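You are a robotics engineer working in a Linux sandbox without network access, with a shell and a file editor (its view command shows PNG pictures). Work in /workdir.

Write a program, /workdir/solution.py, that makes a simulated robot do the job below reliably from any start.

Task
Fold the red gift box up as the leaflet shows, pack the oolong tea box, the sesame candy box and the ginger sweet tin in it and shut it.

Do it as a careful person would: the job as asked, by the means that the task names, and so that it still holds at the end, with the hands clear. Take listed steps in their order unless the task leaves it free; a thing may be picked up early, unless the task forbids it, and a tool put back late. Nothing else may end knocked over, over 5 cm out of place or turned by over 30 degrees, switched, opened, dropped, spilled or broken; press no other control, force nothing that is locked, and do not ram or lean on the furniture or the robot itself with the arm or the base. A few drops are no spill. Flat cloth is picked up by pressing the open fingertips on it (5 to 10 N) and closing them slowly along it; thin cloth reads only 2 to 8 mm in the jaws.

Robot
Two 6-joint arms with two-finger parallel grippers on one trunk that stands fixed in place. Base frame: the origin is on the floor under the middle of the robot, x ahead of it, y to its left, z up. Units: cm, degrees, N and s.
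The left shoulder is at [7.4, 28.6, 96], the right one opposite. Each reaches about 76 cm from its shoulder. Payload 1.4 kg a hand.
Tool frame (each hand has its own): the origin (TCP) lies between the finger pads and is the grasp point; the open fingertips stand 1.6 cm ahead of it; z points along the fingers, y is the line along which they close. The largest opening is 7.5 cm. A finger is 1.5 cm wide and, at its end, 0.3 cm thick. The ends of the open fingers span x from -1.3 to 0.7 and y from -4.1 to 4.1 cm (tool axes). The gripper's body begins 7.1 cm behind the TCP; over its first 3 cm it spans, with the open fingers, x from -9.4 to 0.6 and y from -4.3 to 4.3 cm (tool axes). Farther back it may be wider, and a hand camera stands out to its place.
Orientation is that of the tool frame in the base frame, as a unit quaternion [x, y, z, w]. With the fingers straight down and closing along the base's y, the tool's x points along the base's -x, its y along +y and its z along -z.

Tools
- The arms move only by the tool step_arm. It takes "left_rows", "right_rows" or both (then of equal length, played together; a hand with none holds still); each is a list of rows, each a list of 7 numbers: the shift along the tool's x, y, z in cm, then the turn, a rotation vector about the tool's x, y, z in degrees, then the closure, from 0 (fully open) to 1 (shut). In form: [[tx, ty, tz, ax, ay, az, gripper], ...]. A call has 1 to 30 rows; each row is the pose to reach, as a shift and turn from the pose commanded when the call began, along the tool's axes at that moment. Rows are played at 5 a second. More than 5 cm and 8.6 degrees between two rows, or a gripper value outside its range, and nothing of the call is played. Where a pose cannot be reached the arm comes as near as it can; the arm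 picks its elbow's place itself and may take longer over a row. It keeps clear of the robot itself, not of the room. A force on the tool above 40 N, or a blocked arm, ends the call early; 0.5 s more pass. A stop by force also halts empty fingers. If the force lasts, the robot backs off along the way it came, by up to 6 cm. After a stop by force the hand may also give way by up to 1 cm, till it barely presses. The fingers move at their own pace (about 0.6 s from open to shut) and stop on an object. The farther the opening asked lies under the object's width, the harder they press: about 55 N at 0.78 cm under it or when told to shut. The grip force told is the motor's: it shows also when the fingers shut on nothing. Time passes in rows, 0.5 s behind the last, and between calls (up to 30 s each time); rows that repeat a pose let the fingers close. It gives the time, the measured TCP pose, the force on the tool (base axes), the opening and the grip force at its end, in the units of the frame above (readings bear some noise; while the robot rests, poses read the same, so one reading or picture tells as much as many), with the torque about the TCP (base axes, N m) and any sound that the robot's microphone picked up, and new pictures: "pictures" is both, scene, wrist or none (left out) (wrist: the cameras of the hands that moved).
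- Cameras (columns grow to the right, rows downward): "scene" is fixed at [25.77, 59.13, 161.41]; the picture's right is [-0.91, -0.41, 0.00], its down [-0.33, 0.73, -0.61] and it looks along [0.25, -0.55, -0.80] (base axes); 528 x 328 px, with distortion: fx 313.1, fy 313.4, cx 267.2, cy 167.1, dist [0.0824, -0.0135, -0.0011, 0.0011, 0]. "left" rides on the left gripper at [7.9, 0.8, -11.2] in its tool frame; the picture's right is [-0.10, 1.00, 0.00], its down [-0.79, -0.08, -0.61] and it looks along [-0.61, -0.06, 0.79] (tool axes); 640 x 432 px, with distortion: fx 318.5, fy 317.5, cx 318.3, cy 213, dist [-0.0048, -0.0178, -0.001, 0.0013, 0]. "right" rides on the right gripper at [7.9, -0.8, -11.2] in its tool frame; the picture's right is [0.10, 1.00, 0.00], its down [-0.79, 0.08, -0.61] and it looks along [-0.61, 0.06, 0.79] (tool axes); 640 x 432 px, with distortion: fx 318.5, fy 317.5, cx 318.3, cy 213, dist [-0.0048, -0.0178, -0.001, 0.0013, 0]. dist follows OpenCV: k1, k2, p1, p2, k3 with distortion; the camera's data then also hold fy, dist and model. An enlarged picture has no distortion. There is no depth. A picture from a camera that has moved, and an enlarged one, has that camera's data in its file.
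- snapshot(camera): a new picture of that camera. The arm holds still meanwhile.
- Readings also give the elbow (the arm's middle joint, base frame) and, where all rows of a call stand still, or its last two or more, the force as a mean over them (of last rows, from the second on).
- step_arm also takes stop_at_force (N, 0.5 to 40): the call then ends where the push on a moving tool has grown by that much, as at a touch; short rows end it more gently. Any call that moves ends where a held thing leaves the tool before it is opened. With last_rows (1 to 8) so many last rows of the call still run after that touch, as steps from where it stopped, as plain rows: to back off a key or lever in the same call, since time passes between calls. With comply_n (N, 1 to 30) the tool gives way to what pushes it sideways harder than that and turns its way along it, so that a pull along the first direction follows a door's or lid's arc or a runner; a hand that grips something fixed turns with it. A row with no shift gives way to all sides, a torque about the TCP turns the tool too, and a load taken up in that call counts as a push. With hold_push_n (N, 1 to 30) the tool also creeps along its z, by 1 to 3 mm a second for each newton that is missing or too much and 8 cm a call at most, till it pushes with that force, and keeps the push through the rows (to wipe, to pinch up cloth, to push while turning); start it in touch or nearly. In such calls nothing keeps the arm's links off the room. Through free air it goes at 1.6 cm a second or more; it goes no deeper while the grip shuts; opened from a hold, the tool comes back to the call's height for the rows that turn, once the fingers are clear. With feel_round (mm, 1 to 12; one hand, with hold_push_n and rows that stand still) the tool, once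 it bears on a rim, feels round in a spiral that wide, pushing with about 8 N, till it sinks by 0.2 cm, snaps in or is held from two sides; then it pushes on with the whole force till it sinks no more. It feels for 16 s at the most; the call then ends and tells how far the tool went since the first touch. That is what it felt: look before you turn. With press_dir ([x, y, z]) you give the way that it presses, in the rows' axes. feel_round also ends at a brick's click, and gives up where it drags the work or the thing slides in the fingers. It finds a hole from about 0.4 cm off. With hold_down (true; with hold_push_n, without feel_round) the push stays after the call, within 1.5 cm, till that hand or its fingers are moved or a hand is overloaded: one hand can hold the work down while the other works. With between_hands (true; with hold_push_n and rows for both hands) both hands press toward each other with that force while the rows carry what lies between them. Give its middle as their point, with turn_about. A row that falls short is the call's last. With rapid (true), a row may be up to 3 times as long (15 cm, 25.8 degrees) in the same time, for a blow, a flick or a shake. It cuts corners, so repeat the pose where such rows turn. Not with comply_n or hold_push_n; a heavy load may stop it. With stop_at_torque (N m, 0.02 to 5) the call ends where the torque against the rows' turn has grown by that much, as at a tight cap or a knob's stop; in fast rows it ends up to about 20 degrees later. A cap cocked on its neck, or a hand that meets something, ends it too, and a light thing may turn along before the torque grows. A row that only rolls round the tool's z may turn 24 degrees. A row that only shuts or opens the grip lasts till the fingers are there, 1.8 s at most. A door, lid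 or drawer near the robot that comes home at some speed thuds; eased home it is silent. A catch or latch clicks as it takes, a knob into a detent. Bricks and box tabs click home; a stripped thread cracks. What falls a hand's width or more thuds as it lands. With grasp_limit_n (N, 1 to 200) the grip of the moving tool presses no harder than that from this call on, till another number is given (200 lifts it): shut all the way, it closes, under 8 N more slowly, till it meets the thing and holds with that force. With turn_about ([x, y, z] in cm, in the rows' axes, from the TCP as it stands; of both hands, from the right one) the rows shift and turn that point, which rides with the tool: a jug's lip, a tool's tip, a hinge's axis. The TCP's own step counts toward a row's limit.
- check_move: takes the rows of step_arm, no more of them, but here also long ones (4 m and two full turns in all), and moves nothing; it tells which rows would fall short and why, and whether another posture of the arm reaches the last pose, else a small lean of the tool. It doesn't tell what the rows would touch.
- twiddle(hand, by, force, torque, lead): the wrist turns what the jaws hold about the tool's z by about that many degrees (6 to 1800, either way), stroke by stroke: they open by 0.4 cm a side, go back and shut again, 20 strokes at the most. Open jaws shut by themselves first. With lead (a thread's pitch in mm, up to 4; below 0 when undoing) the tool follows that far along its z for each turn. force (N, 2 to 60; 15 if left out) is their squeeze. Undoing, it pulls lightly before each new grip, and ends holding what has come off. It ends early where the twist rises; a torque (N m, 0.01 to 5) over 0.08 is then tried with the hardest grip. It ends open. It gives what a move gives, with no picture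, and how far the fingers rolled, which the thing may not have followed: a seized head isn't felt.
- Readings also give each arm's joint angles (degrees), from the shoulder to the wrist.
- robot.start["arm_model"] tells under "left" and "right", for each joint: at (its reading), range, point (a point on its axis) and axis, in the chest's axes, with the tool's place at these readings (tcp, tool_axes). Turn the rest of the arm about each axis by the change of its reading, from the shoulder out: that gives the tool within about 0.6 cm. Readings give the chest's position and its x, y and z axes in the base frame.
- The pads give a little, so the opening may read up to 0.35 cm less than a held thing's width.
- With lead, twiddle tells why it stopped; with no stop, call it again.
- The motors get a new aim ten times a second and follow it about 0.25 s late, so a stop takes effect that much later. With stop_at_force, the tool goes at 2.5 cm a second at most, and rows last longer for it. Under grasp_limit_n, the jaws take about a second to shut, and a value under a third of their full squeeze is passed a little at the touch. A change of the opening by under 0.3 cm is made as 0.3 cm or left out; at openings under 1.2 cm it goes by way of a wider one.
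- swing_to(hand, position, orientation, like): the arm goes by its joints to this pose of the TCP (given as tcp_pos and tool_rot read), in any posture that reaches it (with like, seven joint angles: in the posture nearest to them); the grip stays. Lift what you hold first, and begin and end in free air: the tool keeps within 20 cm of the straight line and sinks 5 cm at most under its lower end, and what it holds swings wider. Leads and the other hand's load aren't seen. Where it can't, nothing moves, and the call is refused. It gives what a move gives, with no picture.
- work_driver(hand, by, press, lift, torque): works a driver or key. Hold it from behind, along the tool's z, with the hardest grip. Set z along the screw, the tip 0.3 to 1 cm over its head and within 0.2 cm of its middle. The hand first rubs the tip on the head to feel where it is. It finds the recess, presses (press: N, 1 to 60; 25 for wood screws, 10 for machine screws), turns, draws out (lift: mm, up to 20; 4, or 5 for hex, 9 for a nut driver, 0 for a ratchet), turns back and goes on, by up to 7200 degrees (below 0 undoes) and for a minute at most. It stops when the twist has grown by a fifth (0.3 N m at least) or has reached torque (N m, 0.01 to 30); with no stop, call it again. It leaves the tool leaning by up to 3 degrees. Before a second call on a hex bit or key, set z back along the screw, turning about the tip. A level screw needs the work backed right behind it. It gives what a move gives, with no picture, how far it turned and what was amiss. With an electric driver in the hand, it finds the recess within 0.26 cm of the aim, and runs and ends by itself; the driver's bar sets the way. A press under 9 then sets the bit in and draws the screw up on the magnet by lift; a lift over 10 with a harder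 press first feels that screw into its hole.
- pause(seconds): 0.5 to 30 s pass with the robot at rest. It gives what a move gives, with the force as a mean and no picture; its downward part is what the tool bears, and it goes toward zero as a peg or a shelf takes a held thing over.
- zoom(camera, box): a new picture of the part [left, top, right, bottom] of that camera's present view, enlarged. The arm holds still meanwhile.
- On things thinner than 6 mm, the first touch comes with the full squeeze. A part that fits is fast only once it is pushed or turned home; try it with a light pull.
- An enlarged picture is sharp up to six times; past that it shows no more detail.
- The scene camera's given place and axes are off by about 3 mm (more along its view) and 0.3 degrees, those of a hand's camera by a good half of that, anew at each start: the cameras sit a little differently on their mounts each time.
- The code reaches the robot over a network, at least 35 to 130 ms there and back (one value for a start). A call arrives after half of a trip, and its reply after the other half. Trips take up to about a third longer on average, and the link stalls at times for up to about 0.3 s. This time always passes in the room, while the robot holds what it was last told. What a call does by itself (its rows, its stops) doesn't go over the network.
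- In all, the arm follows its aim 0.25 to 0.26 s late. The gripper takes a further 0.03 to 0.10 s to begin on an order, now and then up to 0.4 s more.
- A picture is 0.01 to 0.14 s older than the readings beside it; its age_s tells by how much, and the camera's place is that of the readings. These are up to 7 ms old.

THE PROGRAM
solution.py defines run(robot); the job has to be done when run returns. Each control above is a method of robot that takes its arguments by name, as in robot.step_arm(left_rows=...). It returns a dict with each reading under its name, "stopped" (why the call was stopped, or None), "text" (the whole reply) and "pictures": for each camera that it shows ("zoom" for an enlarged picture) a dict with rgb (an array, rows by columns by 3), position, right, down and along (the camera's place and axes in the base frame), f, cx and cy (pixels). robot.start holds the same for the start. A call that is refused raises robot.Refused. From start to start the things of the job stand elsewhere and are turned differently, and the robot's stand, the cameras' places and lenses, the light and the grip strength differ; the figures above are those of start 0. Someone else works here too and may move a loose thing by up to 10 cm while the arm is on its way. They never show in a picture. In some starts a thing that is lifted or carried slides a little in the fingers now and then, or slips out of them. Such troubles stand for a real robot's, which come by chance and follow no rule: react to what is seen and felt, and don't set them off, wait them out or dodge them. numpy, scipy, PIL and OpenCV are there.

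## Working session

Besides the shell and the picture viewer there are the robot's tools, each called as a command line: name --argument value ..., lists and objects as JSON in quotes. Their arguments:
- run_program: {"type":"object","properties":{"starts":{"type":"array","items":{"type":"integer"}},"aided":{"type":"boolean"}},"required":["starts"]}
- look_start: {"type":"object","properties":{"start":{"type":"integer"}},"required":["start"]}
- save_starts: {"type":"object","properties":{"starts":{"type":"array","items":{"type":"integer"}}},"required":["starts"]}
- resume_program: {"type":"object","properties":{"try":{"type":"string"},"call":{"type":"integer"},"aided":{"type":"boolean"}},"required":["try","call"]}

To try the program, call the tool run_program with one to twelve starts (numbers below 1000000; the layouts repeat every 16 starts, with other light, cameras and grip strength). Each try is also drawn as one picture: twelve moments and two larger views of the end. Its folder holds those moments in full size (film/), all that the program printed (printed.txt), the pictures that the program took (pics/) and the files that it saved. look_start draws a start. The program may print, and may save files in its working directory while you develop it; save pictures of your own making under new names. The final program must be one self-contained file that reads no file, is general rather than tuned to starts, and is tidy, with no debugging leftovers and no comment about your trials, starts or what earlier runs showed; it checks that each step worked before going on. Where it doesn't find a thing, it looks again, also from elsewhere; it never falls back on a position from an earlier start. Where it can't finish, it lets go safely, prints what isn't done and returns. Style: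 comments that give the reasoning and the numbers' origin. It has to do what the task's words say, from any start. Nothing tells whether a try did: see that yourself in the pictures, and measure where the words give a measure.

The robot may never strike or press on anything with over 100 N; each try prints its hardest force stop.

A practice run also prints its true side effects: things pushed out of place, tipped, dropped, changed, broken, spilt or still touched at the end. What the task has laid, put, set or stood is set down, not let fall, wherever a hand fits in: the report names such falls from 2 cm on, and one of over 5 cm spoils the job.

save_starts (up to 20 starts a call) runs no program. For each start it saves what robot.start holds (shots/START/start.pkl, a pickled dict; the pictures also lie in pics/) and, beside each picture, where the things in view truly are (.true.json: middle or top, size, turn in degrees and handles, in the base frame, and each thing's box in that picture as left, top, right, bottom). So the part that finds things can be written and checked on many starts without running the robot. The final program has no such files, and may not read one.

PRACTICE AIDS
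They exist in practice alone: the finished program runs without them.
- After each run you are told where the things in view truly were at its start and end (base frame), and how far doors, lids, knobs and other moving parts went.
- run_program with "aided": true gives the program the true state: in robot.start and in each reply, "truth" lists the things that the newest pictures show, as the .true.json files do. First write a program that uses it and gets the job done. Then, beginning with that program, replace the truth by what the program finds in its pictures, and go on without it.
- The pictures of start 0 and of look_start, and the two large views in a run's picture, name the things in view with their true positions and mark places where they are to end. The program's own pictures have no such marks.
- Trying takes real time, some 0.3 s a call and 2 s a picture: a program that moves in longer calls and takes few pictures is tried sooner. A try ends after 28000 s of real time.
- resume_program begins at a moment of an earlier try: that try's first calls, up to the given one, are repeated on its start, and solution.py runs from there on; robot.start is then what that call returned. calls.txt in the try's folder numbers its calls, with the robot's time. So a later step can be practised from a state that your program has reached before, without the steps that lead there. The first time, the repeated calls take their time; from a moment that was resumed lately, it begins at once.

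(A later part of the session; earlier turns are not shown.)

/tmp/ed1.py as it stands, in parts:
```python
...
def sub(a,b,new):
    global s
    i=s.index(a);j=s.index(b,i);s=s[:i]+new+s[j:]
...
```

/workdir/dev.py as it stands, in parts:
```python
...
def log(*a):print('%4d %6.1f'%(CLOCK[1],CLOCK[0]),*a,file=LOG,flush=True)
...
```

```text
    follow(self.box, views, {name: doubt for name, (_, doubt) in guess.items()}, moved)
    ~~~~~~^^^^^^^^^^^^^^^^^^^^^^^^^^^^^^^^^^^^^^^^^^^^^^^^^^^^^^^^^^^^^^^^^^^^^^^^^^^^^
  File "solution.py", line 2376, in follow
    log('MISS',w,'place'*far,*['%s %.0f(%.0f)'%(short(k),box.angles[k],T.angles[k]) for k in bad])
                 ~~~~~~~^~~~
TypeError: can't multiply sequence by non-int of type 'numpy.bool'

start 23: the program ran to its end; ended at 273 s after 292 calls; force stops 0; side effects: none; picture: runs/078_start23/film.png
truly, at the start (base frame, cm): red gift box middle [42.9, 9.0, 74.1], turned -133.0 degrees; oolong tea box middle [44.4, -20.3, 75.5], turned 133.0 degrees; red gift box inside top [43.1, 8.8, 74.3], turned -133.0 degrees; sesame candy box middle [38.8, -25.5, 75.3], turned 133.0 degrees; ginger sweet tin middle [33.2, -30.9, 75.3], turned 133.0 degrees; red gift box right front ear middle [27.0, 6.2, 74.1], turned to -0.0 degrees (shut 90.0, open 0.0); red gift box right outer wall middle [33.5, -1.0, 74.1], turned to 0.0 degrees (shut 90.0, open 0.0); red gift box right wall top middle [30.9, -3.8, 74.1], turned to 0.0 degrees (shut 90.0, open 0.0); red gift box right inner wall middle [28.4, -6.4, 74.1], turned to 0.0 degrees (shut 90.0, open 0.0); gift tray middle [38.8, -25.5, 74.7], turned 133.0 degrees; red gift box front wall middle [35.7, 15.7, 74.1], turned to 0.0 degrees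 (shut 90.0, open 0.0); red gift box right back ear middle [41.1, -7.0, 74.1], turned to 0.0 degrees (shut 90.0, open 0.0); red gift box right lid wing middle [49.1, -12.9, 74.1], turned to 0.0 degrees (shut 90.0, open 0.0); red gift box back wall middle [50.0, 2.3, 74.1], turned to -0.0 degrees (shut 90.0, open 0.0); red gift box left front ear middle [44.6, 25.0, 74.1], turned to -0.0 degrees (shut 90.0, open 0.0); red gift box left outer wall middle [52.2, 19.1, 74.1], turned to 0.0 degrees (shut 90.0, open 0.0)
truly, at the end (base frame, cm): red gift box middle [48.9, 12.9, 74.2], turned -22.0 degrees; oolong tea box middle [44.1, -20.5, 75.5], turned 134.0 degrees; red gift box inside top [49.1, 13.3, 74.3], turned -22.0 degrees; sesame candy box middle [38.6, -25.8, 75.3], turned 134.0 degrees; ginger sweet tin middle [33.0, -31.2, 75.3], turned 134.0 degrees; gift tray middle [38.5, -25.9, 74.7], turned 134.0 degrees; red gift box left lid wing middle [45.3, 35.4, 74.2], turned to 0.0 degrees (shut 90.0, open 0.0); red gift box left back ear middle [40.6, 26.7, 74.2], turned to 0.0 degrees (shut 90.0, open 0.0); red gift box left inner wall middle [29.3, 20.8, 74.2], turned to -0.0 degrees (shut 90.0, open 0.0); red gift box left wall top middle [32.7, 19.4, 74.2], turned to 0.0 degrees (shut 90.0, open 0.0); red gift box left outer wall middle [36.2, 18.0, 74.2], turned to 0.0 degrees (shut 90.0, open 0.0); red gift box lid middle [56.1, 31.0, 74.1], turned to -0.0 degrees (shut 90.0, open 0.0); red gift box back wall middle [52.6, 22.0, 74.2], turned to -0.0 degrees (shut 90.0, open 0.0); red gift box tuck flap middle [59.6, 39.6, 74.2], turned to 0.0 degrees (shut 90.0, open 0.0); red gift box left front ear middle [33.4, 8.7, 74.2], turned to 0.0 degrees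 (shut 90.0, open 0.0); red gift box front wall middle [45.3, 3.8, 74.2], turned to 0.0 degrees (shut 90.0, open 0.0)
truly, parts that move: red gift box right front ear turns from 90 (shut) to 0 (open) degrees: -0 at the start, -0 to 0.3 on the way, 0.2 at the end; red gift box right outer wall turns from 90 (shut) to 0 (open) degrees: 0 at the start, 0 to 0 on the way, 0 at the end; red gift box right wall top turns from 90 (shut) to 0 (open) degrees: 0 at the start, 0 to 0.1 on the way, -0 at the end; red gift box right inner wall turns from 90 (shut) to 0 (open) degrees: 0 at the start, 0 to 0 on the way, 0 at the end; red gift box front wall turns from 90 (shut) to 0 (open) degrees: 0 at the start, 0 to 0 on the way, 0 at the end; red gift box right back ear turns from 90 (shut) to 0 (open) degrees: 0 at the start, 0 to 0 on the way, 0 at the end; red gift box right lid wing turns from 90 (shut) to 0 (open) degrees: 0 at the start, 0 to 0.1 on the way, 0 at the end; red gift box back wall turns from 90 (shut) to 0 (open) degrees: -0 at the start, -0.1 to -0 on the way, -0 at the end
Giving up: the blank does not follow the fingers. Not done: lay the blank out; raise the front wall; raise the back wall; fold the ears in on the right; lock the side wall on the right; fold the ears in on the left; lock the side wall on the left; fold the lid's tuck flap; set the box ready for packing; pack the oolong tea box; pack the sesame candy box; pack the ginger sweet tin; fold the lid's left wing; fold the lid's right wing; shut the lid.

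start 25: the program crashed; ended at 448 s after 281 calls; force stops 0; side effects: none; picture: runs/078_start25/film.png
truly, at the start (base frame, cm): red gift box middle [43.3, 26.1, 74.1], turned -74.0 degrees; oolong tea box middle [45.5, -22.7, 75.5], turned 48.0 degrees; red gift box inside top [43.7, 26.2, 74.3], turned -74.0 degrees; sesame candy box middle [39.8, -17.7, 75.3], turned 48.0 degrees; ginger sweet tin middle [34.0, -12.5, 75.3], turned 48.0 degrees; red gift box front wall middle [33.9, 23.5, 74.1], turned to 0.0 degrees (shut 90.0, open 0.0); red gift box right front ear middle [37.5, 11.1, 74.1], turned to -0.0 degrees (shut 90.0, open 0.0); red gift box right outer wall middle [47.0, 12.9, 74.1], turned to 0.0 degrees (shut 90.0, open 0.0); red gift box right wall top middle [48.0, 9.3, 74.1], turned to 0.0 degrees (shut 90.0, open 0.0); red gift box left front ear middle [30.5, 35.9, 74.1], turned to -0.0 degrees (shut 90.0, open 0.0); red gift box right inner wall middle [49.0, 5.7, 74.1], turned to 0.0 degrees (shut 90.0, open 0.0); red gift box back wall middle [52.7, 28.7, 74.1], turned to -0.0 degrees (shut 90.0, open 0.0); red gift box left outer wall middle [39.6, 39.3, 74.1], turned to 0.0 degrees (shut 90.0, open 0.0); red gift box right back ear middle [56.1, 16.3, 74.1], turned to 0.0 degrees (shut 90.0, open 0.0); red gift box left wall top middle [38.6, 42.9, 74.1], turned to 0.0 degrees (shut 90.0, open 0.0); red gift box left back ear middle [49.1, 41.1, 74.1], turned to 0.0 degrees (shut 90.0, open 0.0)
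truly, at the end (base frame, cm): red gift box middle [43.1, 7.3, 74.1], turned 17.0 degrees; red gift box front wall middle [44.9, 1.3, 77.5], turned to 91.8 degrees (shut 90.0, open 0.0); red gift box left front ear middle [33.3, -3.6, 77.5], turned to -26.7 degrees (shut 90.0, open 0.0); red gift box left outer wall middle [30.0, 3.4, 74.2], turned to 0.1 degrees (shut 90.0, open 0.0); red gift box back wall middle [41.2, 13.9, 77.5], turned to 82.3 degrees (shut 90.0, open 0.0); red gift box left back ear middle [28.7, 10.7, 77.3], turned to -11.6 degrees (shut 90.0, open 0.0); red gift box left wall top middle [26.4, 2.3, 74.2], turned to -0.0 degrees (shut 90.0, open 0.0); red gift box lid middle [40.5, 16.1, 86.9], turned to -9.4 degrees (shut 90.0, open 0.0); red gift box left lid wing middle [29.2, 12.7, 86.9], turned to 0.0 degrees (shut 90.0, open 0.0); red gift box tuck flap middle [39.8, 18.5, 95.8], turned to 4.3 degrees (shut 90.0, open 0.0); red gift box left inner wall middle [22.9, 1.2, 74.2], turned to -0.0 degrees (shut 90.0, open 0.0); red gift box right front ear middle [57.3, 3.7, 77.5], turned to -26.7 degrees (shut 90.0, open 0.0); red gift box right lid wing middle [51.8, 19.5, 86.9], turned to 0.0 degrees (shut 90.0, open 0.0); gift tray middle [39.8, -17.7, 74.7], turned 48.0 degrees; red gift box right outer wall middle [56.3, 11.3, 74.2], turned to 0.0 degrees (shut 90.0, open 0.0); red gift box right back ear middle [53.3, 18.1, 77.3], turned to -11.6 degrees (shut 90.0, open 0.0)
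truly, parts that move: red gift box front wall turns from 90 (shut) to 0 (open) degrees: 0 at the start, -0.1 to 154.9 on the way, 91.8 at the end; red gift box right front ear turns from 90 (shut) to 0 (open) degrees: -0 at the start, -49.4 to 0.1 on the way, -26.7 at the end; red gift box right outer wall turns from 90 (shut) to 0 (open) degrees: 0 at the start, 0 to 0.4 on the way, 0 at the end; red gift box right wall top turns from 90 (shut) to 0 (open) degrees: 0 at the start, -0.1 to 0.2 on the way, -0 at the end; red gift box left front ear turns from 90 (shut) to 0 (open) degrees: -0 at the start, -49.4 to -0 on the way, -26.7 at the end; red gift box right inner wall turns from 90 (shut) to 0 (open) degrees: 0 at the start, 0 to 0.1 on the way, 0 at the end; red gift box back wall turns from 90 (shut) to 0 (open) degrees: -0 at the start, -0 to 146.9 on the way, 82.3 at the end; red gift box left outer wall turns from 90 (shut) to 0 (open) degrees: 0 at the start, 0 to 0.4 on the way, 0.1 at the end
Traceback (most recent call last):
  File "solution.py", line 2434, in run
    try:_run(Spy(robot))
        ~~~~^^^^^^^^^^^^
  File "solution.py", line 2308, in run
    carry_out(b, *steps[0][1:])
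    ~~~~~~~~~^^^^^^^^^^^^^^^^^^
  File "solution.py", line 2417, in carry_out
    try:_co(b,step,*a)
        ~~~^^^^^^^^^^^
  File "solution.py", line 2296, in carry_out
    return step(b, *arguments)
  File "solution.py", line 1631, in back_wall
    attempt(b, 'left', fold_back, target)
    ~~~~~~~^^^^^^^^^^^^^^^^^^^^^^^^^^^^^^
  File "solution.py", line 1334, in attempt
    return action(b, *arguments)
  File "solution.py", line 1609, in fold_back
    b.see('left', guess={wall: (93, 12), 'lid': (-8, 8), 'front wall': (b.angle('front wall'), 8), **ears} if folded
    ~~~~~^^^^^^^^^^^^^^^^^^^^^^^^^^^^^^^^^^^^^^^^^^^^^^^^^^^^^^^^^^^^^^^^^^^^^^^^^^^^^^^^^^^^^^^^^^^^^^^^^^^^^^^^^^^
  File "solution.py", line 1002, in see
    follow(self.box, views, {name: doubt for name, (_, doubt) in guess.items()}, moved)
    ~~~~~~^^^^^^^^^^^^^^^^^^^^^^^^^^^^^^^^^^^^^^^^^^^^^^^^^^^^^^^^^^^^^^^^^^^^^^^^^^^^^
  File "solution.py", line 2376, in follow
    log('MISS',w,'place'*far,*['%s %.0f(%.0f)'%(short(k),box.angles[k],T.angles[k]) for k in bad])
                 ~~~~~~~^~~~
TypeError: can't multiply sequence by non-int of type 'numpy.bool'

start 27: the program ran to its end; ended at 258 s after 272 calls; force stops 0; side effects: none; picture: runs/078_start27/film.png
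truly, at the start (base frame, cm): red gift box middle [44.5, 5.3, 74.1], turned -53.0 degrees; oolong tea box middle [63.7, -29.4, 75.5], turned 87.0 degrees; red gift box inside top [44.8, 5.5, 74.3], turned -53.0 degrees; sesame candy box middle [56.1, -29.0, 75.3], turned 87.0 degrees; ginger sweet tin middle [48.3, -28.6, 75.3], turned 87.0 degrees; red gift box left front ear middle [29.0, 9.9, 74.1], turned to -0.0 degrees (shut 90.0, open 0.0); red gift box front wall middle [36.6, -0.5, 74.1], turned to 0.0 degrees (shut 90.0, open 0.0); red gift box left outer wall middle [36.3, 16.3, 74.1], turned to 0.0 degrees (shut 90.0, open 0.0); red gift box left wall top middle [34.1, 19.3, 74.1], turned to 0.0 degrees (shut 90.0, open 0.0); red gift box left inner wall middle [31.9, 22.3, 74.1], turned to 0.0 degrees (shut 90.0, open 0.0); red gift box right front ear middle [44.4, -10.8, 74.1], turned to -0.0 degrees (shut 90.0, open 0.0); red gift box left back ear middle [44.6, 21.4, 74.1], turned to 0.0 degrees (shut 90.0, open 0.0); red gift box back wall middle [52.4, 11.1, 74.1], turned to -0.0 degrees (shut 90.0, open 0.0); red gift box right outer wall middle [52.7, -5.8, 74.1], turned to 0.0 degrees (shut 90.0, open 0.0); red gift box right wall top middle [54.9, -8.8, 74.1], turned to 0.0 degrees (shut 90.0, open 0.0); red gift box right back ear middle [59.9, 0.7, 74.1], turned to 0.0 degrees (shut 90.0, open 0.0)
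truly, at the end (base frame, cm): red gift box middle [48.3, 10.6, 74.2], turned -13.0 degrees; oolong tea box middle [63.7, -29.4, 75.5], turned 87.0 degrees; red gift box inside top [48.3, 11.0, 74.3], turned -13.0 degrees; sesame candy box middle [56.1, -29.0, 75.3], turned 87.0 degrees; ginger sweet tin middle [48.3, -28.6, 75.3], turned 87.0 degrees; red gift box left lid wing middle [41.4, 32.4, 74.2], turned to 0.0 degrees (shut 90.0, open 0.0); red gift box left back ear middle [38.0, 23.0, 74.2], turned to 0.0 degrees (shut 90.0, open 0.0); red gift box left inner wall middle [27.7, 15.5, 74.2], turned to -0.0 degrees (shut 90.0, open 0.0); red gift box lid middle [52.8, 29.5, 74.1], turned to -0.0 degrees (shut 90.0, open 0.0); red gift box left wall top middle [31.2, 14.7, 74.2], turned to 0.0 degrees (shut 90.0, open 0.0); red gift box tuck flap middle [54.9, 38.6, 74.2], turned to 0.0 degrees (shut 90.0, open 0.0); gift tray middle [56.1, -29.0, 74.7], turned 87.0 degrees; red gift box left outer wall middle [34.9, 13.8, 74.2], turned to 0.0 degrees (shut 90.0, open 0.0); red gift box back wall middle [50.5, 20.2, 74.2], turned to 0.0 degrees (shut 90.0, open 0.0); red gift box left front ear middle [33.5, 4.2, 74.2], turned to 0.1 degrees (shut 90.0, open 0.0); red gift box right lid wing middle [64.2, 26.9, 74.2], turned to 0.0 degrees (shut 90.0, open 0.0)
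truly, parts that move: red gift box left front ear turns from 90 (shut) to 0 (open) degrees: -0 at the start, -0 to 0.1 on the way, 0.1 at the end; red gift box front wall turns from 90 (shut) to 0 (open) degrees: 0 at the start, 0 to 0 on the way, -0 at the end; red gift box left outer wall turns from 90 (shut) to 0 (open) degrees: 0 at the start, 0 to 0 on the way, 0 at the end; red gift box left wall top turns from 90 (shut) to 0 (open) degrees: 0 at the start, 0 to 0 on the way, 0 at the end; red gift box left inner wall turns from 90 (shut) to 0 (open) degrees: 0 at the start, 0 to 0 on the way, -0 at the end; red gift box right front ear turns from 90 (shut) to 0 (open) degrees: -0 at the start, -0 to -0 on the way, 0 at the end; red gift box left back ear turns from 90 (shut) to 0 (open) degrees: 0 at the start, 0 to 0 on the way, 0 at the end; red gift box back wall turns from 90 (shut) to 0 (open) degrees: -0 at the start, -0 to 0.3 on the way, 0 at the end
Giving up: the blank does not follow the fingers. Not done: lay the blank out; raise the front wall; raise the back wall; fold the ears in on the right; lock the side wall on the right; fold the ears in on the left; lock the side wall on the left; fold the lid's tuck flap; set the box ready for packing; pack the oolong tea box; pack the sesame candy box; pack the ginger sweet tin; fold the lid's left wing; fold the lid's right wing; shut the lid.

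start 28: the program ran to its end; ended at 390 s after 401 calls; force stops 1, the hardest at 40 N; side effects: none; picture: runs/078_start28/film.png
truly, at the start (base frame, cm): red gift box middle [44.1, 18.1, 74.1], turned -87.0 degrees; oolong tea box middle [64.2, -31.4, 75.5], turned 14.0 degrees; red gift box inside top [44.5, 18.2, 74.3], turned -87.0 degrees; sesame candy box middle [62.3, -24.0, 75.3], turned 14.0 degrees; ginger sweet tin middle [60.5, -16.4, 75.3], turned 14.0 degrees; red gift box front wall middle [34.4, 17.5, 74.1], turned to 0.0 degrees (shut 90.0, open 0.0); red gift box right front ear middle [35.3, 4.7, 74.1], turned to -0.0 degrees (shut 90.0, open 0.0); red gift box right outer wall middle [45.0, 4.4, 74.1], turned to 0.0 degrees (shut 90.0, open 0.0); red gift box left front ear middle [33.7, 30.4, 74.1], turned to -0.0 degrees (shut 90.0, open 0.0); red gift box right wall top middle [45.2, 0.7, 74.1], turned to 0.0 degrees (shut 90.0, open 0.0); red gift box right inner wall middle [45.4, -3.0, 74.1], turned to 0.0 degrees (shut 90.0, open 0.0); red gift box left outer wall middle [43.3, 31.9, 74.1], turned to 0.0 degrees (shut 90.0, open 0.0); red gift box back wall middle [53.9, 18.7, 74.1], turned to -0.0 degrees (shut 90.0, open 0.0); red gift box right back ear middle [54.6, 5.9, 74.1], turned to 0.0 degrees (shut 90.0, open 0.0); red gift box left wall top middle [43.1, 35.6, 74.1], turned to 0.0 degrees (shut 90.0, open 0.0); red gift box left inner wall middle [42.9, 39.3, 74.1], turned to 0.0 degrees (shut 90.0, open 0.0)
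truly, at the end (base frame, cm): red gift box middle [48.7, 11.8, 74.2], turned -13.0 degrees; oolong tea box middle [64.2, -31.4, 75.5], turned 14.0 degrees; red gift box inside top [48.8, 12.2, 74.3], turned -13.0 degrees; sesame candy box middle [62.3, -24.0, 75.3], turned 14.0 degrees; ginger sweet tin middle [60.5, -16.4, 75.3], turned 14.0 degrees; red gift box left lid wing middle [41.5, 33.4, 74.2], turned to 0.0 degrees (shut 90.0, open 0.0); red gift box left back ear middle [38.2, 24.1, 74.2], turned to 0.0 degrees (shut 90.0, open 0.0); red gift box lid middle [52.9, 30.8, 74.1], turned to -0.0 degrees (shut 90.0, open 0.0); red gift box tuck flap middle [55.0, 39.8, 74.2], turned to 0.0 degrees (shut 90.0, open 0.0); red gift box left inner wall middle [28.0, 16.4, 74.1], turned to -0.0 degrees (shut 90.0, open 0.0); red gift box left wall top middle [31.6, 15.6, 74.2], turned to -0.0 degrees (shut 90.0, open 0.0); red gift box left outer wall middle [35.3, 14.8, 74.2], turned to 0.0 degrees (shut 90.0, open 0.0); red gift box back wall middle [50.8, 21.4, 74.2], turned to 0.0 degrees (shut 90.0, open 0.0); gift tray middle [62.3, -24.0, 74.7], turned 14.0 degrees; red gift box left front ear middle [34.0, 5.2, 74.2], turned to 0.4 degrees (shut 90.0, open 0.0); red gift box right lid wing middle [64.4, 28.3, 74.2], turned to 0.0 degrees (shut 90.0, open 0.0)
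truly, parts that move: red gift box front wall turns from 90 (shut) to 0 (open) degrees: 0 at the start, 0 to 0 on the way, -0 at the end; red gift box right front ear turns from 90 (shut) to 0 (open) degrees: -0 at the start, -0 to 0.2 on the way, 0.2 at the end; red gift box right outer wall turns from 90 (shut) to 0 (open) degrees: 0 at the start, 0 to 0 on the way, 0 at the end; red gift box left front ear turns from 90 (shut) to 0 (open) degrees: -0 at the start, -0 to 0.4 on the way, 0.4 at the end; red gift box right wall top turns from 90 (shut) to 0 (open) degrees: 0 at the start, -0.1 to 0.2 on the way, -0 at the end; red gift box right inner wall turns from 90 (shut) to 0 (open) degrees: 0 at the start, 0 to 0.1 on the way, 0.1 at the end; red gift box left outer wall turns from 90 (shut) to 0 (open) degrees: 0 at the start, 0 to 0 on the way, 0 at the end; red gift box back wall turns from 90 (shut) to 0 (open) degrees: -0 at the start, -0 to -0 on the way, 0 at the end
Giving up: the blank does not follow the fingers. Not done: lay the blank out; raise the front wall; raise the back wall; fold the ears in on the right; lock the side wall on the right; fold the ears in on the left; lock the side wall on the left; fold the lid's tuck flap; set the box ready for packing; pack the oolong tea box; pack the sesame candy box; pack the ginger sweet tin; fold the lid's left wing; fold the lid's right wing; shut the lid.

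start 31: the program crashed; ended at 347 s after 212 calls; force stops 0; side effects: gift box front is still touched; gift box back is still touched; gift box flap is still touched; picture: runs/078_start31/film.png
truly, at the start (base frame, cm): red gift box middle [48.7, 10.7, 74.1], turned 4.0 degrees; oolong tea box middle [50.7, -26.3, 75.5], turned 30.0 degrees; red gift box inside top [48.7, 11.1, 74.3], turned 4.0 degrees; sesame candy box middle [46.9, -19.7, 75.3], turned 30.0 degrees; ginger sweet tin middle [43.0, -12.9, 75.3], turned 30.0 degrees; red gift box left wall top middle [31.3, 9.5, 74.1], turned to 0.0 degrees (shut 90.0, open 0.0); red gift box left outer wall middle [35.0, 9.7, 74.1], turned to 0.0 degrees (shut 90.0, open 0.0); red gift box left inner wall middle [27.6, 9.2, 74.1], turned to 0.0 degrees (shut 90.0, open 0.0); red gift box left front ear middle [36.6, 0.1, 74.1], turned to -0.0 degrees (shut 90.0, open 0.0); red gift box left back ear middle [35.2, 19.4, 74.1], turned to 0.0 degrees (shut 90.0, open 0.0); red gift box front wall middle [49.4, 1.0, 74.1], turned to 0.0 degrees (shut 90.0, open 0.0); red gift box back wall middle [48.0, 20.5, 74.1], turned to -0.0 degrees (shut 90.0, open 0.0); red gift box left lid wing middle [35.6, 29.3, 74.1], turned to 0.0 degrees (shut 90.0, open 0.0); red gift box lid middle [47.3, 30.1, 74.1], turned to 0.0 degrees (shut 90.0, open 0.0); red gift box right outer wall middle [62.4, 11.7, 74.1], turned to 0.0 degrees (shut 90.0, open 0.0); red gift box right front ear middle [62.3, 2.0, 74.1], turned to -0.0 degrees (shut 90.0, open 0.0)
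truly, at the end (base frame, cm): red gift box middle [45.6, 13.4, 74.1], turned 4.0 degrees; oolong tea box middle [50.7, -26.3, 75.5], turned 30.0 degrees; ginger sweet tin middle [43.0, -12.9, 75.3], turned 30.0 degrees; red gift box back wall middle [45.3, 16.7, 75.6], turned to 154.8 degrees (shut 90.0, open 0.0); red gift box front wall middle [46.1, 6.0, 77.4], turned to 72.5 degrees (shut 90.0, open 0.0); red gift box left back ear middle [33.5, 16.9, 77.6], turned to -52.2 degrees (shut 90.0, open 0.0); red gift box left front ear middle [33.3, 4.8, 77.2], turned to -5.8 degrees (shut 90.0, open 0.0); red gift box lid middle [46.0, 8.3, 80.2], turned to -5.6 degrees (shut 90.0, open 0.0); red gift box left lid wing middle [34.3, 7.3, 80.3], turned to 0.0 degrees (shut 90.0, open 0.0); red gift box left outer wall middle [31.9, 12.3, 74.2], turned to 0.0 degrees (shut 90.0, open 0.0); red gift box tuck flap middle [46.6, 0.2, 84.8], turned to 4.0 degrees (shut 90.0, open 0.0); red gift box left wall top middle [28.1, 12.0, 74.2], turned to -0.0 degrees (shut 90.0, open 0.0); red gift box left inner wall middle [24.5, 11.8, 74.1], turned to 0.0 degrees (shut 90.0, open 0.0); red gift box right back ear middle [57.0, 18.7, 77.6], turned to -52.2 degrees (shut 90.0, open 0.0); red gift box right lid wing middle [57.7, 9.1, 80.3], turned to 0.0 degrees (shut 90.0, open 0.0); red gift box right front ear middle [59.0, 6.7, 77.2], turned to -5.8 degrees (shut 90.0, open 0.0)
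truly, parts that move: red gift box left wall top turns from 90 (shut) to 0 (open) degrees: 0 at the start, 0 to 0 on the way, -0 at the end; red gift box left outer wall turns from 90 (shut) to 0 (open) degrees: 0 at the start, 0 to 2 on the way, 0 at the end; red gift box left inner wall turns from 90 (shut) to 0 (open) degrees: 0 at the start, 0 to 0 on the way, 0 at the end; red gift box left front ear turns from 90 (shut) to 0 (open) degrees: -0 at the start, -17.2 to -0 on the way, -5.8 at the end; red gift box left back ear turns from 90 (shut) to 0 (open) degrees: 0 at the start, -52.2 to 0 on the way, -52.2 at the end; red gift box front wall turns from 90 (shut) to 0 (open) degrees: 0 at the start, 0 to 142.6 on the way, 72.5 at the end; red gift box back wall turns from 90 (shut) to 0 (open) degrees: -0 at the start, -0 to 154.8 on the way, 154.8 at the end; red gift box left lid wing turns from 90 (shut) to 0 (open) degrees: 0 at the start, 0 to 0 on the way, 0 at the end
Traceback (most recent call last):
  File "solution.py", line 2434, in run
    try:_run(Spy(robot))
        ~~~~^^^^^^^^^^^^
  File "solution.py", line 2308, in run
    carry_out(b, *steps[0][1:])
    ~~~~~~~~~^^^^^^^^^^^^^^^^^^
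  File "solution.py", line 2417, in carry_out
    try:_co(b,step,*a)
        ~~~^^^^^^^^^^^
  File "solution.py", line 2296, in carry_out
    return step(b, *arguments)
  File "solution.py", line 1631, in back_wall
    attempt(b, 'left', fold_back, target)
    ~~~~~~~^^^^^^^^^^^^^^^^^^^^^^^^^^^^^^
  File "solution.py", line 1334, in attempt
    return action(b, *arguments)
  File "solution.py", line 1599, in fold_back
    overfold_back(b, target)
    ~~~~~~~~~~~~~^^^^^^^^^^^
  File "solution.py", line 1567, in overfold_back
    b.see('left', guess={wall: (max(b.angle(wall) + 3, 141), 7), 'lid': (min(b.angle('lid'), 5), 8),
    ~~~~~^^^^^^^^^^^^^^^^^^^^^^^^^^^^^^^^^^^^^^^^^^^^^^^^^^^^^^^^^^^^^^^^^^^^^^^^^^^^^^^^^^^^^^^^^^^
  File "solution.py", line 1002, in see
    follow(self.box, views, {name: doubt for name, (_, doubt) in guess.items()}, moved)
    ~~~~~~^^^^^^^^^^^^^^^^^^^^^^^^^^^^^^^^^^^^^^^^^^^^^^^^^^^^^^^^^^^^^^^^^^^^^^^^^^^^^
  File "solution.py", line 2376, in follow
    log('MISS',w,'place'*far,*['%s %.0f(%.0f)'%(short(k),box.angles[k],T.angles[k]) for k in bad])
                 ~~~~~~~^~~~
TypeError: can't multiply sequence by non-int of type 'numpy.bool'
```

```bash
cd /workdir && sed -i "s/'place'\*far/'place'*bool(far)/" dev.py && for s in 18 27 17; do echo "== $s"; grep -h "blank\|place" runs/078_start$s/log.txt | cut -c1-90 | head -9; done; grep -n " go " runs/078_start27/log.txt | sed -n 30,50p | cut -c1-250
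```

```text
== 18
   7    5.1   learn find_blank:1074 left hits 261 [ 0.8  0.1  0.3 -1.9  3.4 -2.3]
   7    5.1   learn find_blank:1074 right hits 159 [ 0.7  0.8  0.3 -2.1  2.9  1.1]
   7    5.1 blank True [ 37.9  13.6 -45.5] [ 37.  13. -45.] tray [ 44. -25.  16.] edge 22.
   7    5.1 place lay_out:1222 [45. 13.  0.]
  27   27.4   learn find_blank:1074 left hits 120 [ 0.3 -0.2  0.7 -0.1  0.6  0.1]
  27   27.4   learn find_blank:1074 right hits 209 [ 1.7 -1.3  0.9 -1.4 -0.3 -0.1]
  27   27.4 blank True [ 43.3  11.9 -32.5] [ 42.4  11.4 -32. ] tray [ 44. -25.  16.] edge 
  44   44.6 blank True [ 48.4  12.3 -20.7] [ 47.5  11.8 -21. ] tray [ 44. -25.  16.] edge 
  60   60.3 blank True [ 48.7  12.4 -20.2] [ 47.7  11.9 -20. ] tray [ 44. -25.  16.] edge 
== 27
   7    6.7   learn find_blank:1074 left hits 181 [-0.1  0.9  0.5  1.  -2.2 -2.1]
   7    6.7 blank True [ 44.4   5.7 -53.6] [ 44.5   5.3 -53. ] tray [ 56. -28.  84.] edge 
   7    6.7 place lay_out:1222 [45. 13.  0.]
  34   34.7 blank True [ 48.5  11.9 -18.8] [ 48.7  11.4 -19. ] tray [ 56. -28.  84.] edge 
  49   48.5 blank True [ 48.4  12.4 -14.9] [ 48.6  12.  -15. ] tray [ 56. -28.  84.] edge 
  65   62.9 blank True [ 48.3  11.9 -14.9] [ 48.5  11.4 -15. ] tray [ 56. -28.  84.] edge 
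  81   77.4 blank True [ 48.2  10.6 -15. ] [ 48.4  10.1 -15. ] tray [ 56. -28.  84.] edge 
  96   90.8 blank True [ 48.   10.5 -15.6] [ 48.2  10.  -15. ] tray [ 56. -28.  84.] edge 
 112  105.8 blank True [ 47.9  11.7 -13.5] [ 48.1  11.3 -13. ] tray [ 56. -28.  84.] edge 
== 17
   7    4.7   learn find_blank:1074 left hits 224 [ 0.2 -0.8  0.4 -1.9 -0.5  0.8]
   7    4.7 blank True [  33.4   16.8 -101.5] [  33.3   17.7 -101. ] tray [ 47. -16.  16.]
   7    4.7 place lay_out:1222 [42. 20. -3.]
  19   21.1   learn find_blank:1074 right hits 186 [-0.7 -0.4 -0.7 -1.1  0.3  0.5]
  19   21.1 blank True [  32.9   19.  -102.2] [  33.1   19.9 -102. ] tray [ 47. -16.  16.]
  29   30.5 blank True [  32.9   22.9 -101.8] [  33.1   23.8 -102. ] tray [ 47. -16.  16.]
  53   53.5 blank True [ 27.8  23.1 -88.6] [ 28.   24.2 -89. ] tray [ 47. -16.  16.] edge 
  67   66.6 blank True [ 27.4  23.1 -83.3] [ 27.6  24.1 -83. ] tray [ 47. -16.  16.] edge 
  79   78.6 blank True [ 27.1  22.3 -77.1] [ 27.2  23.3 -77. ] tray [ 47. -16.  16.] edge 
35:  41   43.8     go step:1204 l tip [-15.4  23.7   0.8] goal [-15.3  23.7   0.8] F [6.4 3.2 2.8] w 0.00 r tip [ -0.  -12.7   0.8] goal [  0.2 -12.6   0.8] F [ 1.  -0.4  5.1] w 0.00
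36:  42   44.6     go step:1204 l tip [-17.   23.    0.8] goal [-17.2  22.9   0.8] F [3.9 2.2 3.6] w 0.00 r tip [ -0.  -12.6   0.8] goal [  0.3 -12.4   0.8] F [-2.3 -5.6  5. ] w 0.00
37:  43   45.4     go step:1204 l tip [-18.1  22.3   0.8] goal [-18.2  22.5   0.8] F [5.  2.3 4.9] w 0.00 r tip [  0.  -12.6   0.8] goal [  0.3 -12.4   0.8] F [-1.4 -2.9  4.2] w 0.00
38:  44   46.2     go step:1204 l tip [-20.4  21.    0.8] goal [-20.   21.5   0.8] F [ 0.8 -0.2  1.3] w 0.00 r tip [  0.2 -12.    0.9] goal [  0.4 -12.1   0.8] F [-0.4 -2.5  3.4] w 0.00
39:  45   48.5     go drag:1216 l tip [-22.9  21.5   8.9] goal [-22.8  21.7   9. ] F [-1.1 -1.7 -0.6] w 0.00 r tip [  0.8 -14.2   8.5] goal [  1. -14.   9.] F [-0.6  0.9 -1.1] w 0.00
41:  50   51.0     go drag:1209 l tip [-11.5  26.7   5.2] goal [-10.8  25.4   4.2] F [-2.7 -2.4 -0.4] w 0.00 r tip [  0.1 -14.7   5.5] goal [  1.1 -14.6   4.4] F [0.  0.3 1.4] w 0.00
42:  51   52.8     go drag:1210 l tip [-11.1  27.    0.7] goal [-11.1  26.8   0. ] F [-0.5 -1.   8. ] w 0.00 r tip [  0.1 -14.6   0.7] goal [  0.  -14.7   0. ] F [1.4 1.7 7.8] w 0.00
43:  52   53.7     go step:1204 l tip [-9.7 25.8  0.8] goal [-9.5 25.7  0.7] F [-4.1  1.6  6. ] w 0.00 r tip [ -0.2 -11.2   1.2] goal [  0.  -12.7   0.7] F [-3.1 -4.2  2.7] w 0.00
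44:  53   54.7     go step:1204 l tip [-9.7 25.8  0.8] goal [-9.5 25.6  0.8] F [-2.3  0.7  4.1] w 0.00 r tip [  0.1 -12.5   1.1] goal [  0.  -12.7   1.2] F [0.7 3.7 3.1] w 0.00
45:  54   55.7     go step:1204 l tip [-12.   24.7   0.8] goal [-11.6  25.1   0.8] F [6.  3.4 2.4] w 0.00 r tip [ -0.1 -12.3   1.1] goal [ -0.1 -12.8   1.1] F [-0.2  0.   3.2] w 0.00
46:  55   56.5     go step:1204 l tip [-13.7  23.9   0.7] goal [-13.9  24.1   0.8] F [4.9 2.5 4.3] w 0.00 r tip [ -0.1 -12.4   1.1] goal [ -0.1 -12.7   1.1] F [-0.1 -0.7  3.5] w 0.00
47:  56   57.3     go step:1204 l tip [-15.5  23.3   0.7] goal [-15.7  23.5   0.7] F [5.3 3.3 3.2] w 0.00 r tip [ -0.1 -12.4   1.1] goal [ -0.1 -12.7   1.1] F [2.  2.4 2.9] w 0.00
48:  57   58.1     go step:1204 l tip [-17.9  22.1   0.7] goal [-17.4  22.6   0.7] F [3.3 0.9 6.3] w 0.00 r tip [ -0.3 -12.3   1.1] goal [ -0.2 -12.6   1.1] F [ 0.6 -0.5  4.4] w 0.00
49:  58   58.9     go step:1204 l tip [-19.9  21.2   0.8] goal [-19.2  22.    0.7] F [3.9 0.2 2.5] w 0.00 r tip [ -0.2 -12.3   1.1] goal [ -0.2 -12.6   1.1] F [-0.2  0.   3.5] w 0.00
50:  59   59.9     go step:1204 l tip [-19.5  21.4   0.7] goal [-19.2  22.    0.8] F [-2.8 -1.9  3.5] w 0.00 r tip [ -0.2 -12.3   1.1] goal [ -0.2 -12.6   1.1] F [1.1 1.7 2.9] w 0.00
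51:  60   60.7     go step:1204 l tip [-19.5  21.4   0.7] goal [-19.2  22.    0.7] F [-2.4 -1.5  2.9] w 0.00 r tip [ -0.1 -12.4   1.1] goal [ -0.2 -12.6   1.1] F [-0.4 -1.5  3.4] w 0.00
52:  61   62.9     go drag:1216 l tip [-21.2  22.5   8.9] goal [-21.1  22.7   9. ] F [ 0.3 -0.4 -1.2] w 0.00 r tip [  0.1 -14.6   8.3] goal [  0.3 -14.5   9. ] F [-2.9 -3.5 -0.8] w 0.00
54:  66   65.4     go drag:1209 l tip [-11.4  26.8   5.1] goal [-10.9  25.4   4.3] F [-2.2 -1.7  0.5] w 0.00 r tip [ -0.  -14.4   5.4] goal [  1.  -14.5   4.4] F [ 0.2 -0.6  0.5] w 0.00
55:  67   67.2     go drag:1210 l tip [-11.1  27.    0.7] goal [-11.1  26.8   0. ] F [-1.2 -0.5  9. ] w 0.00 r tip [  0.1 -14.4   0.7] goal [  0.  -14.7   0. ] F [-1.9 -3.3  7.2] w 0.00
56:  68   68.2     go step:1204 l tip [-9.4 25.5  0.7] goal [-9.5 25.7  0.7] F [-2.6  2.7  1.9] w 0.00 r tip [ -0.3 -10.7   1.1] goal [  0.  -12.7   0.7] F [-3.5 -6.2  3.8] w 0.00
57:  69   69.2     go step:1204 l tip [-9.6 25.7  0.7] goal [-9.4 25.6  0.7] F [-0.   0.9  3.7] w 0.00 r tip [ -0.1 -11.6   1.1] goal [ -0.  -12.7   1.1] F [-0.7  3.   4.8] w 0.00
```

```bash
cd /workdir && grep -n "^BASE\|^TIP\|^STIFF" s1_geo.py; cat > dg.py <<'EOF'
import re,glob,sys,numpy as np
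np.set_printoptions(precision=1,suppress=True,linewidth=200)
def nums(s):return np.array([float(x) for x in re.findall(r'-?\d+\.?\d*',s)])
for f in sorted(glob.glob('runs/%s*/log.txt'%sys.argv[1])):
    S=[];P=None;k=0;out=[]
    for l in open(f):
        if ' go step' in l or ' go drag' in l:
            m=re.findall(r'tip \[([^\]]*)\] goal \[([^\]]*)\]',l);S.append([nums(a) for a,_ in m]+[nums(a) for _,a in m])
        if ' blank True' in l:
            p=nums(re.findall(r'\[([^\]]*)\]',l)[0])
            if len(S)>3:
                S=np.array(S);z0=S[1,:2,2];a=[np.degrees(np.arctan2(*(S[i,0]-S[i,1])[1::-1])) for i in(2,-2)];k+=1
                d=np.linalg.norm(S[2:-1,0,:2]-S[2:-1,1,:2],axis=1)
                if k<=int(sys.argv[2]):out.append('%3.0f: L%s R%s n%d want %.0f got %.0f dz%s d%+.1f..%+.1f'%(P[2],S[2,2,:2].round(),S[2,3,:2].round(),len(S)-3,(a[1]-a[0]+180)%360-180,p[2]-P[2],S[2:-1,:2,2].max(0)-z0,*(np.array([d.min(),d.max()])-np.linalg.norm(S[2,2,:2]-S[2,3,:2]))))
            S=[];P=p
    print(f.split('/')[1],'drags',k);print('\n'.join('   '+re.sub(r'\. ',' ',re.sub(r'\s+',' ',o)).replace('.]',']') for o in out))
EOF
python3 dg.py 078 4
```

```text
20:BASE = {'left': np.array([6., 30]), 'right': np.array([6., -30])}   # each arm's first axis
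21:TIP = np.array([0, 0, 1.6])             # end of the fingers in the tool frame
24:STIFFNESS = np.array([80, 80, 80, 10, 10, 10.])   # N m/rad: three large and three small motors
078_start16 drags 1
    -6: L[10 26] R[-17 -7] n5 want 4 got 5 dz[0 0.2] d-0.3..+0.8
078_start17 drags 6
   -102: L[-17 7] R[17 7] n5 want 3 got -1 dz[0.1 0.3] d-0.7..+0.2
   -102: L[-17 7] R[17 7] n3 want 1 got 0 dz[0 0.3] d-0.4..+0.1
   -102: L[-17 7] R[17 7] n17 want 34 got 13 dz[0.1 0.4] d-1.3..+0.1
   -89: L[-17 7] R[17 7] n7 want 19 got 5 dz[0.1 0.4] d-0.7..+0.0
078_start18 drags 16
   -46: L[-10 26] R[ 0 -13] n13 want 45 got 13 dz[0.1 0.2] d-1.7..+0.4
   -32: L[-10 26] R[ 0 -13] n10 want 33 got 12 dz[0 0.4] d-2.5..+1.2
   -21: L[-10 26] R[ -0 -13] n9 want 19 got 0 dz[0.1 0.3] d-1.5..-0.4
   -20: L[-10 26] R[ -0 -13] n10 want 20 got 1 dz[0.1 0.3] d-1.9..-0.3
078_start19 drags 2
    10: L[ 9 26] R[-17 -7] n8 want -13 got -4 dz[0.4 0.6] d-2.9..+1.7
    7: L[-9 26] R[ -0 -13] n4 want -12 got -12 dz[0 0.2] d-0.4..+0.5
078_start20 drags 3
   -87: L[-12 14] R[17 -7] n21 want 69 got 54 dz[0.1 0.9] d-1.0..+2.0
   -33: L[-10 26] R[ -0 -13] n11 want 33 got 24 dz[0.1 0.3] d-0.5..+0.1
    -9: L[10 26] R[-17 -7] n5 want 9 got 10 dz[0 0.4] d-1.3..+0.9
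078_start21 drags 16
   -77: L[-12 14] R[17 -7] n22 want 48 got 37 dz[0.2 0.9] d-1.7..+0.4
   -40: L[-10 26] R[ 0 -13] n16 want 41 got 10 dz[0.1 0.6] d-1.3..+0.4
   -30: L[-10 26] R[ -0 -13] n12 want 31 got 2 dz[0.1 0.4] d-1.2..-0.2
   -29: L[-10 26] R[ -0 -13] n16 want 29 got 1 dz[0 0.7] d-2.8..+0.7
078_start22 drags 8
   -52: L[-12 14] R[17 -7] n6 want 23 got 17 dz[0.1 0.4] d-0.4..+0.5
   -35: L[-9 26] R[ 0 -13] n11 want 37 got 19 dz[0 0.4] d-1.2..+0.2
   -16: L[12 14] R[ -0 -13] n10 want 15 got 10 dz[0 0.4] d-1.4..+1.4
    -5: L[ 9 26] R[ -0 -13] n4 want 5 got 0 dz[0 0.3] d-0.7..+0.2
078_start23 drags 16
   -133: L[-17 -7] R[12 14] n8 want -2 got -5 dz[0 0.5] d-2.4..+0.8
   -138: L[-17 7] R[17 7] n17 want 63 got 48 dz[0 0.6] d-0.9..+0.7
   -90: L[-12 14] R[17 -7] n15 want 54 got 45 dz[0.1 0.5] d-1.1..+1.6
   -45: L[-9 26] R[ 0 -13] n14 want 45 got 19 dz[0 0.4] d-0.8..+1.1
078_start25 drags 6
   -74: L[-12 14] R[17 -7] n11 want 34 got 27 dz[0.1 0.5] d-0.9..-0.0
   -47: L[-12 14] R[17 -7] n9 want 25 got 17 dz[0 0.6] d-2.3..-0.1
   -30: L[ 9 26] R[ -0 -13] n10 want 37 got 29 dz[0 0.2] d-0.8..+0.2
    -2: L[10 26] R[ -0 -13] n6 want 8 got 4 dz[0.1 0.3] d-1.5..-0.4
078_start27 drags 16
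   -54: L[-10 26] R[ 0 -13] n20 want 53 got 35 dz[0.3 0.5] d-0.9..+0.8
   -19: L[-10 26] R[ -0 -13] n8 want 18 got 4 dz[0.1 0.3] d-0.8..+0.7
   -15: L[-10 26] R[ 0 -13] n9 want 15 got 0 dz[0.1 0.5] d-1.4..-0.0
   -15: L[-10 26] R[ 0 -13] n9 want 14 got -0 dz[0 0.4] d-2.2..-0.1
078_start28 drags 24
   -86: L[-12 14] R[17 -7] n16 want 50 got 43 dz[0.1 0.6] d-3.0..+1.9
   -43: L[-9 26] R[17 -7] n8 want 25 got 12 dz[0.1 0.6] d-1.2..+0.1
   -31: L[-10 26] R[ -0 -13] n12 want 30 got 3 dz[0.1 0.5] d-3.5..-0.4
   -28: L[-10 26] R[ 0 -13] n10 want 27 got 8 dz[0 0.7] d-1.7..-0.0
078_start31 drags 1
    4: L[10 26] R[-17 -7] n7 want -4 got -2 dz[0 0.3] d-1.3..+0.7
```

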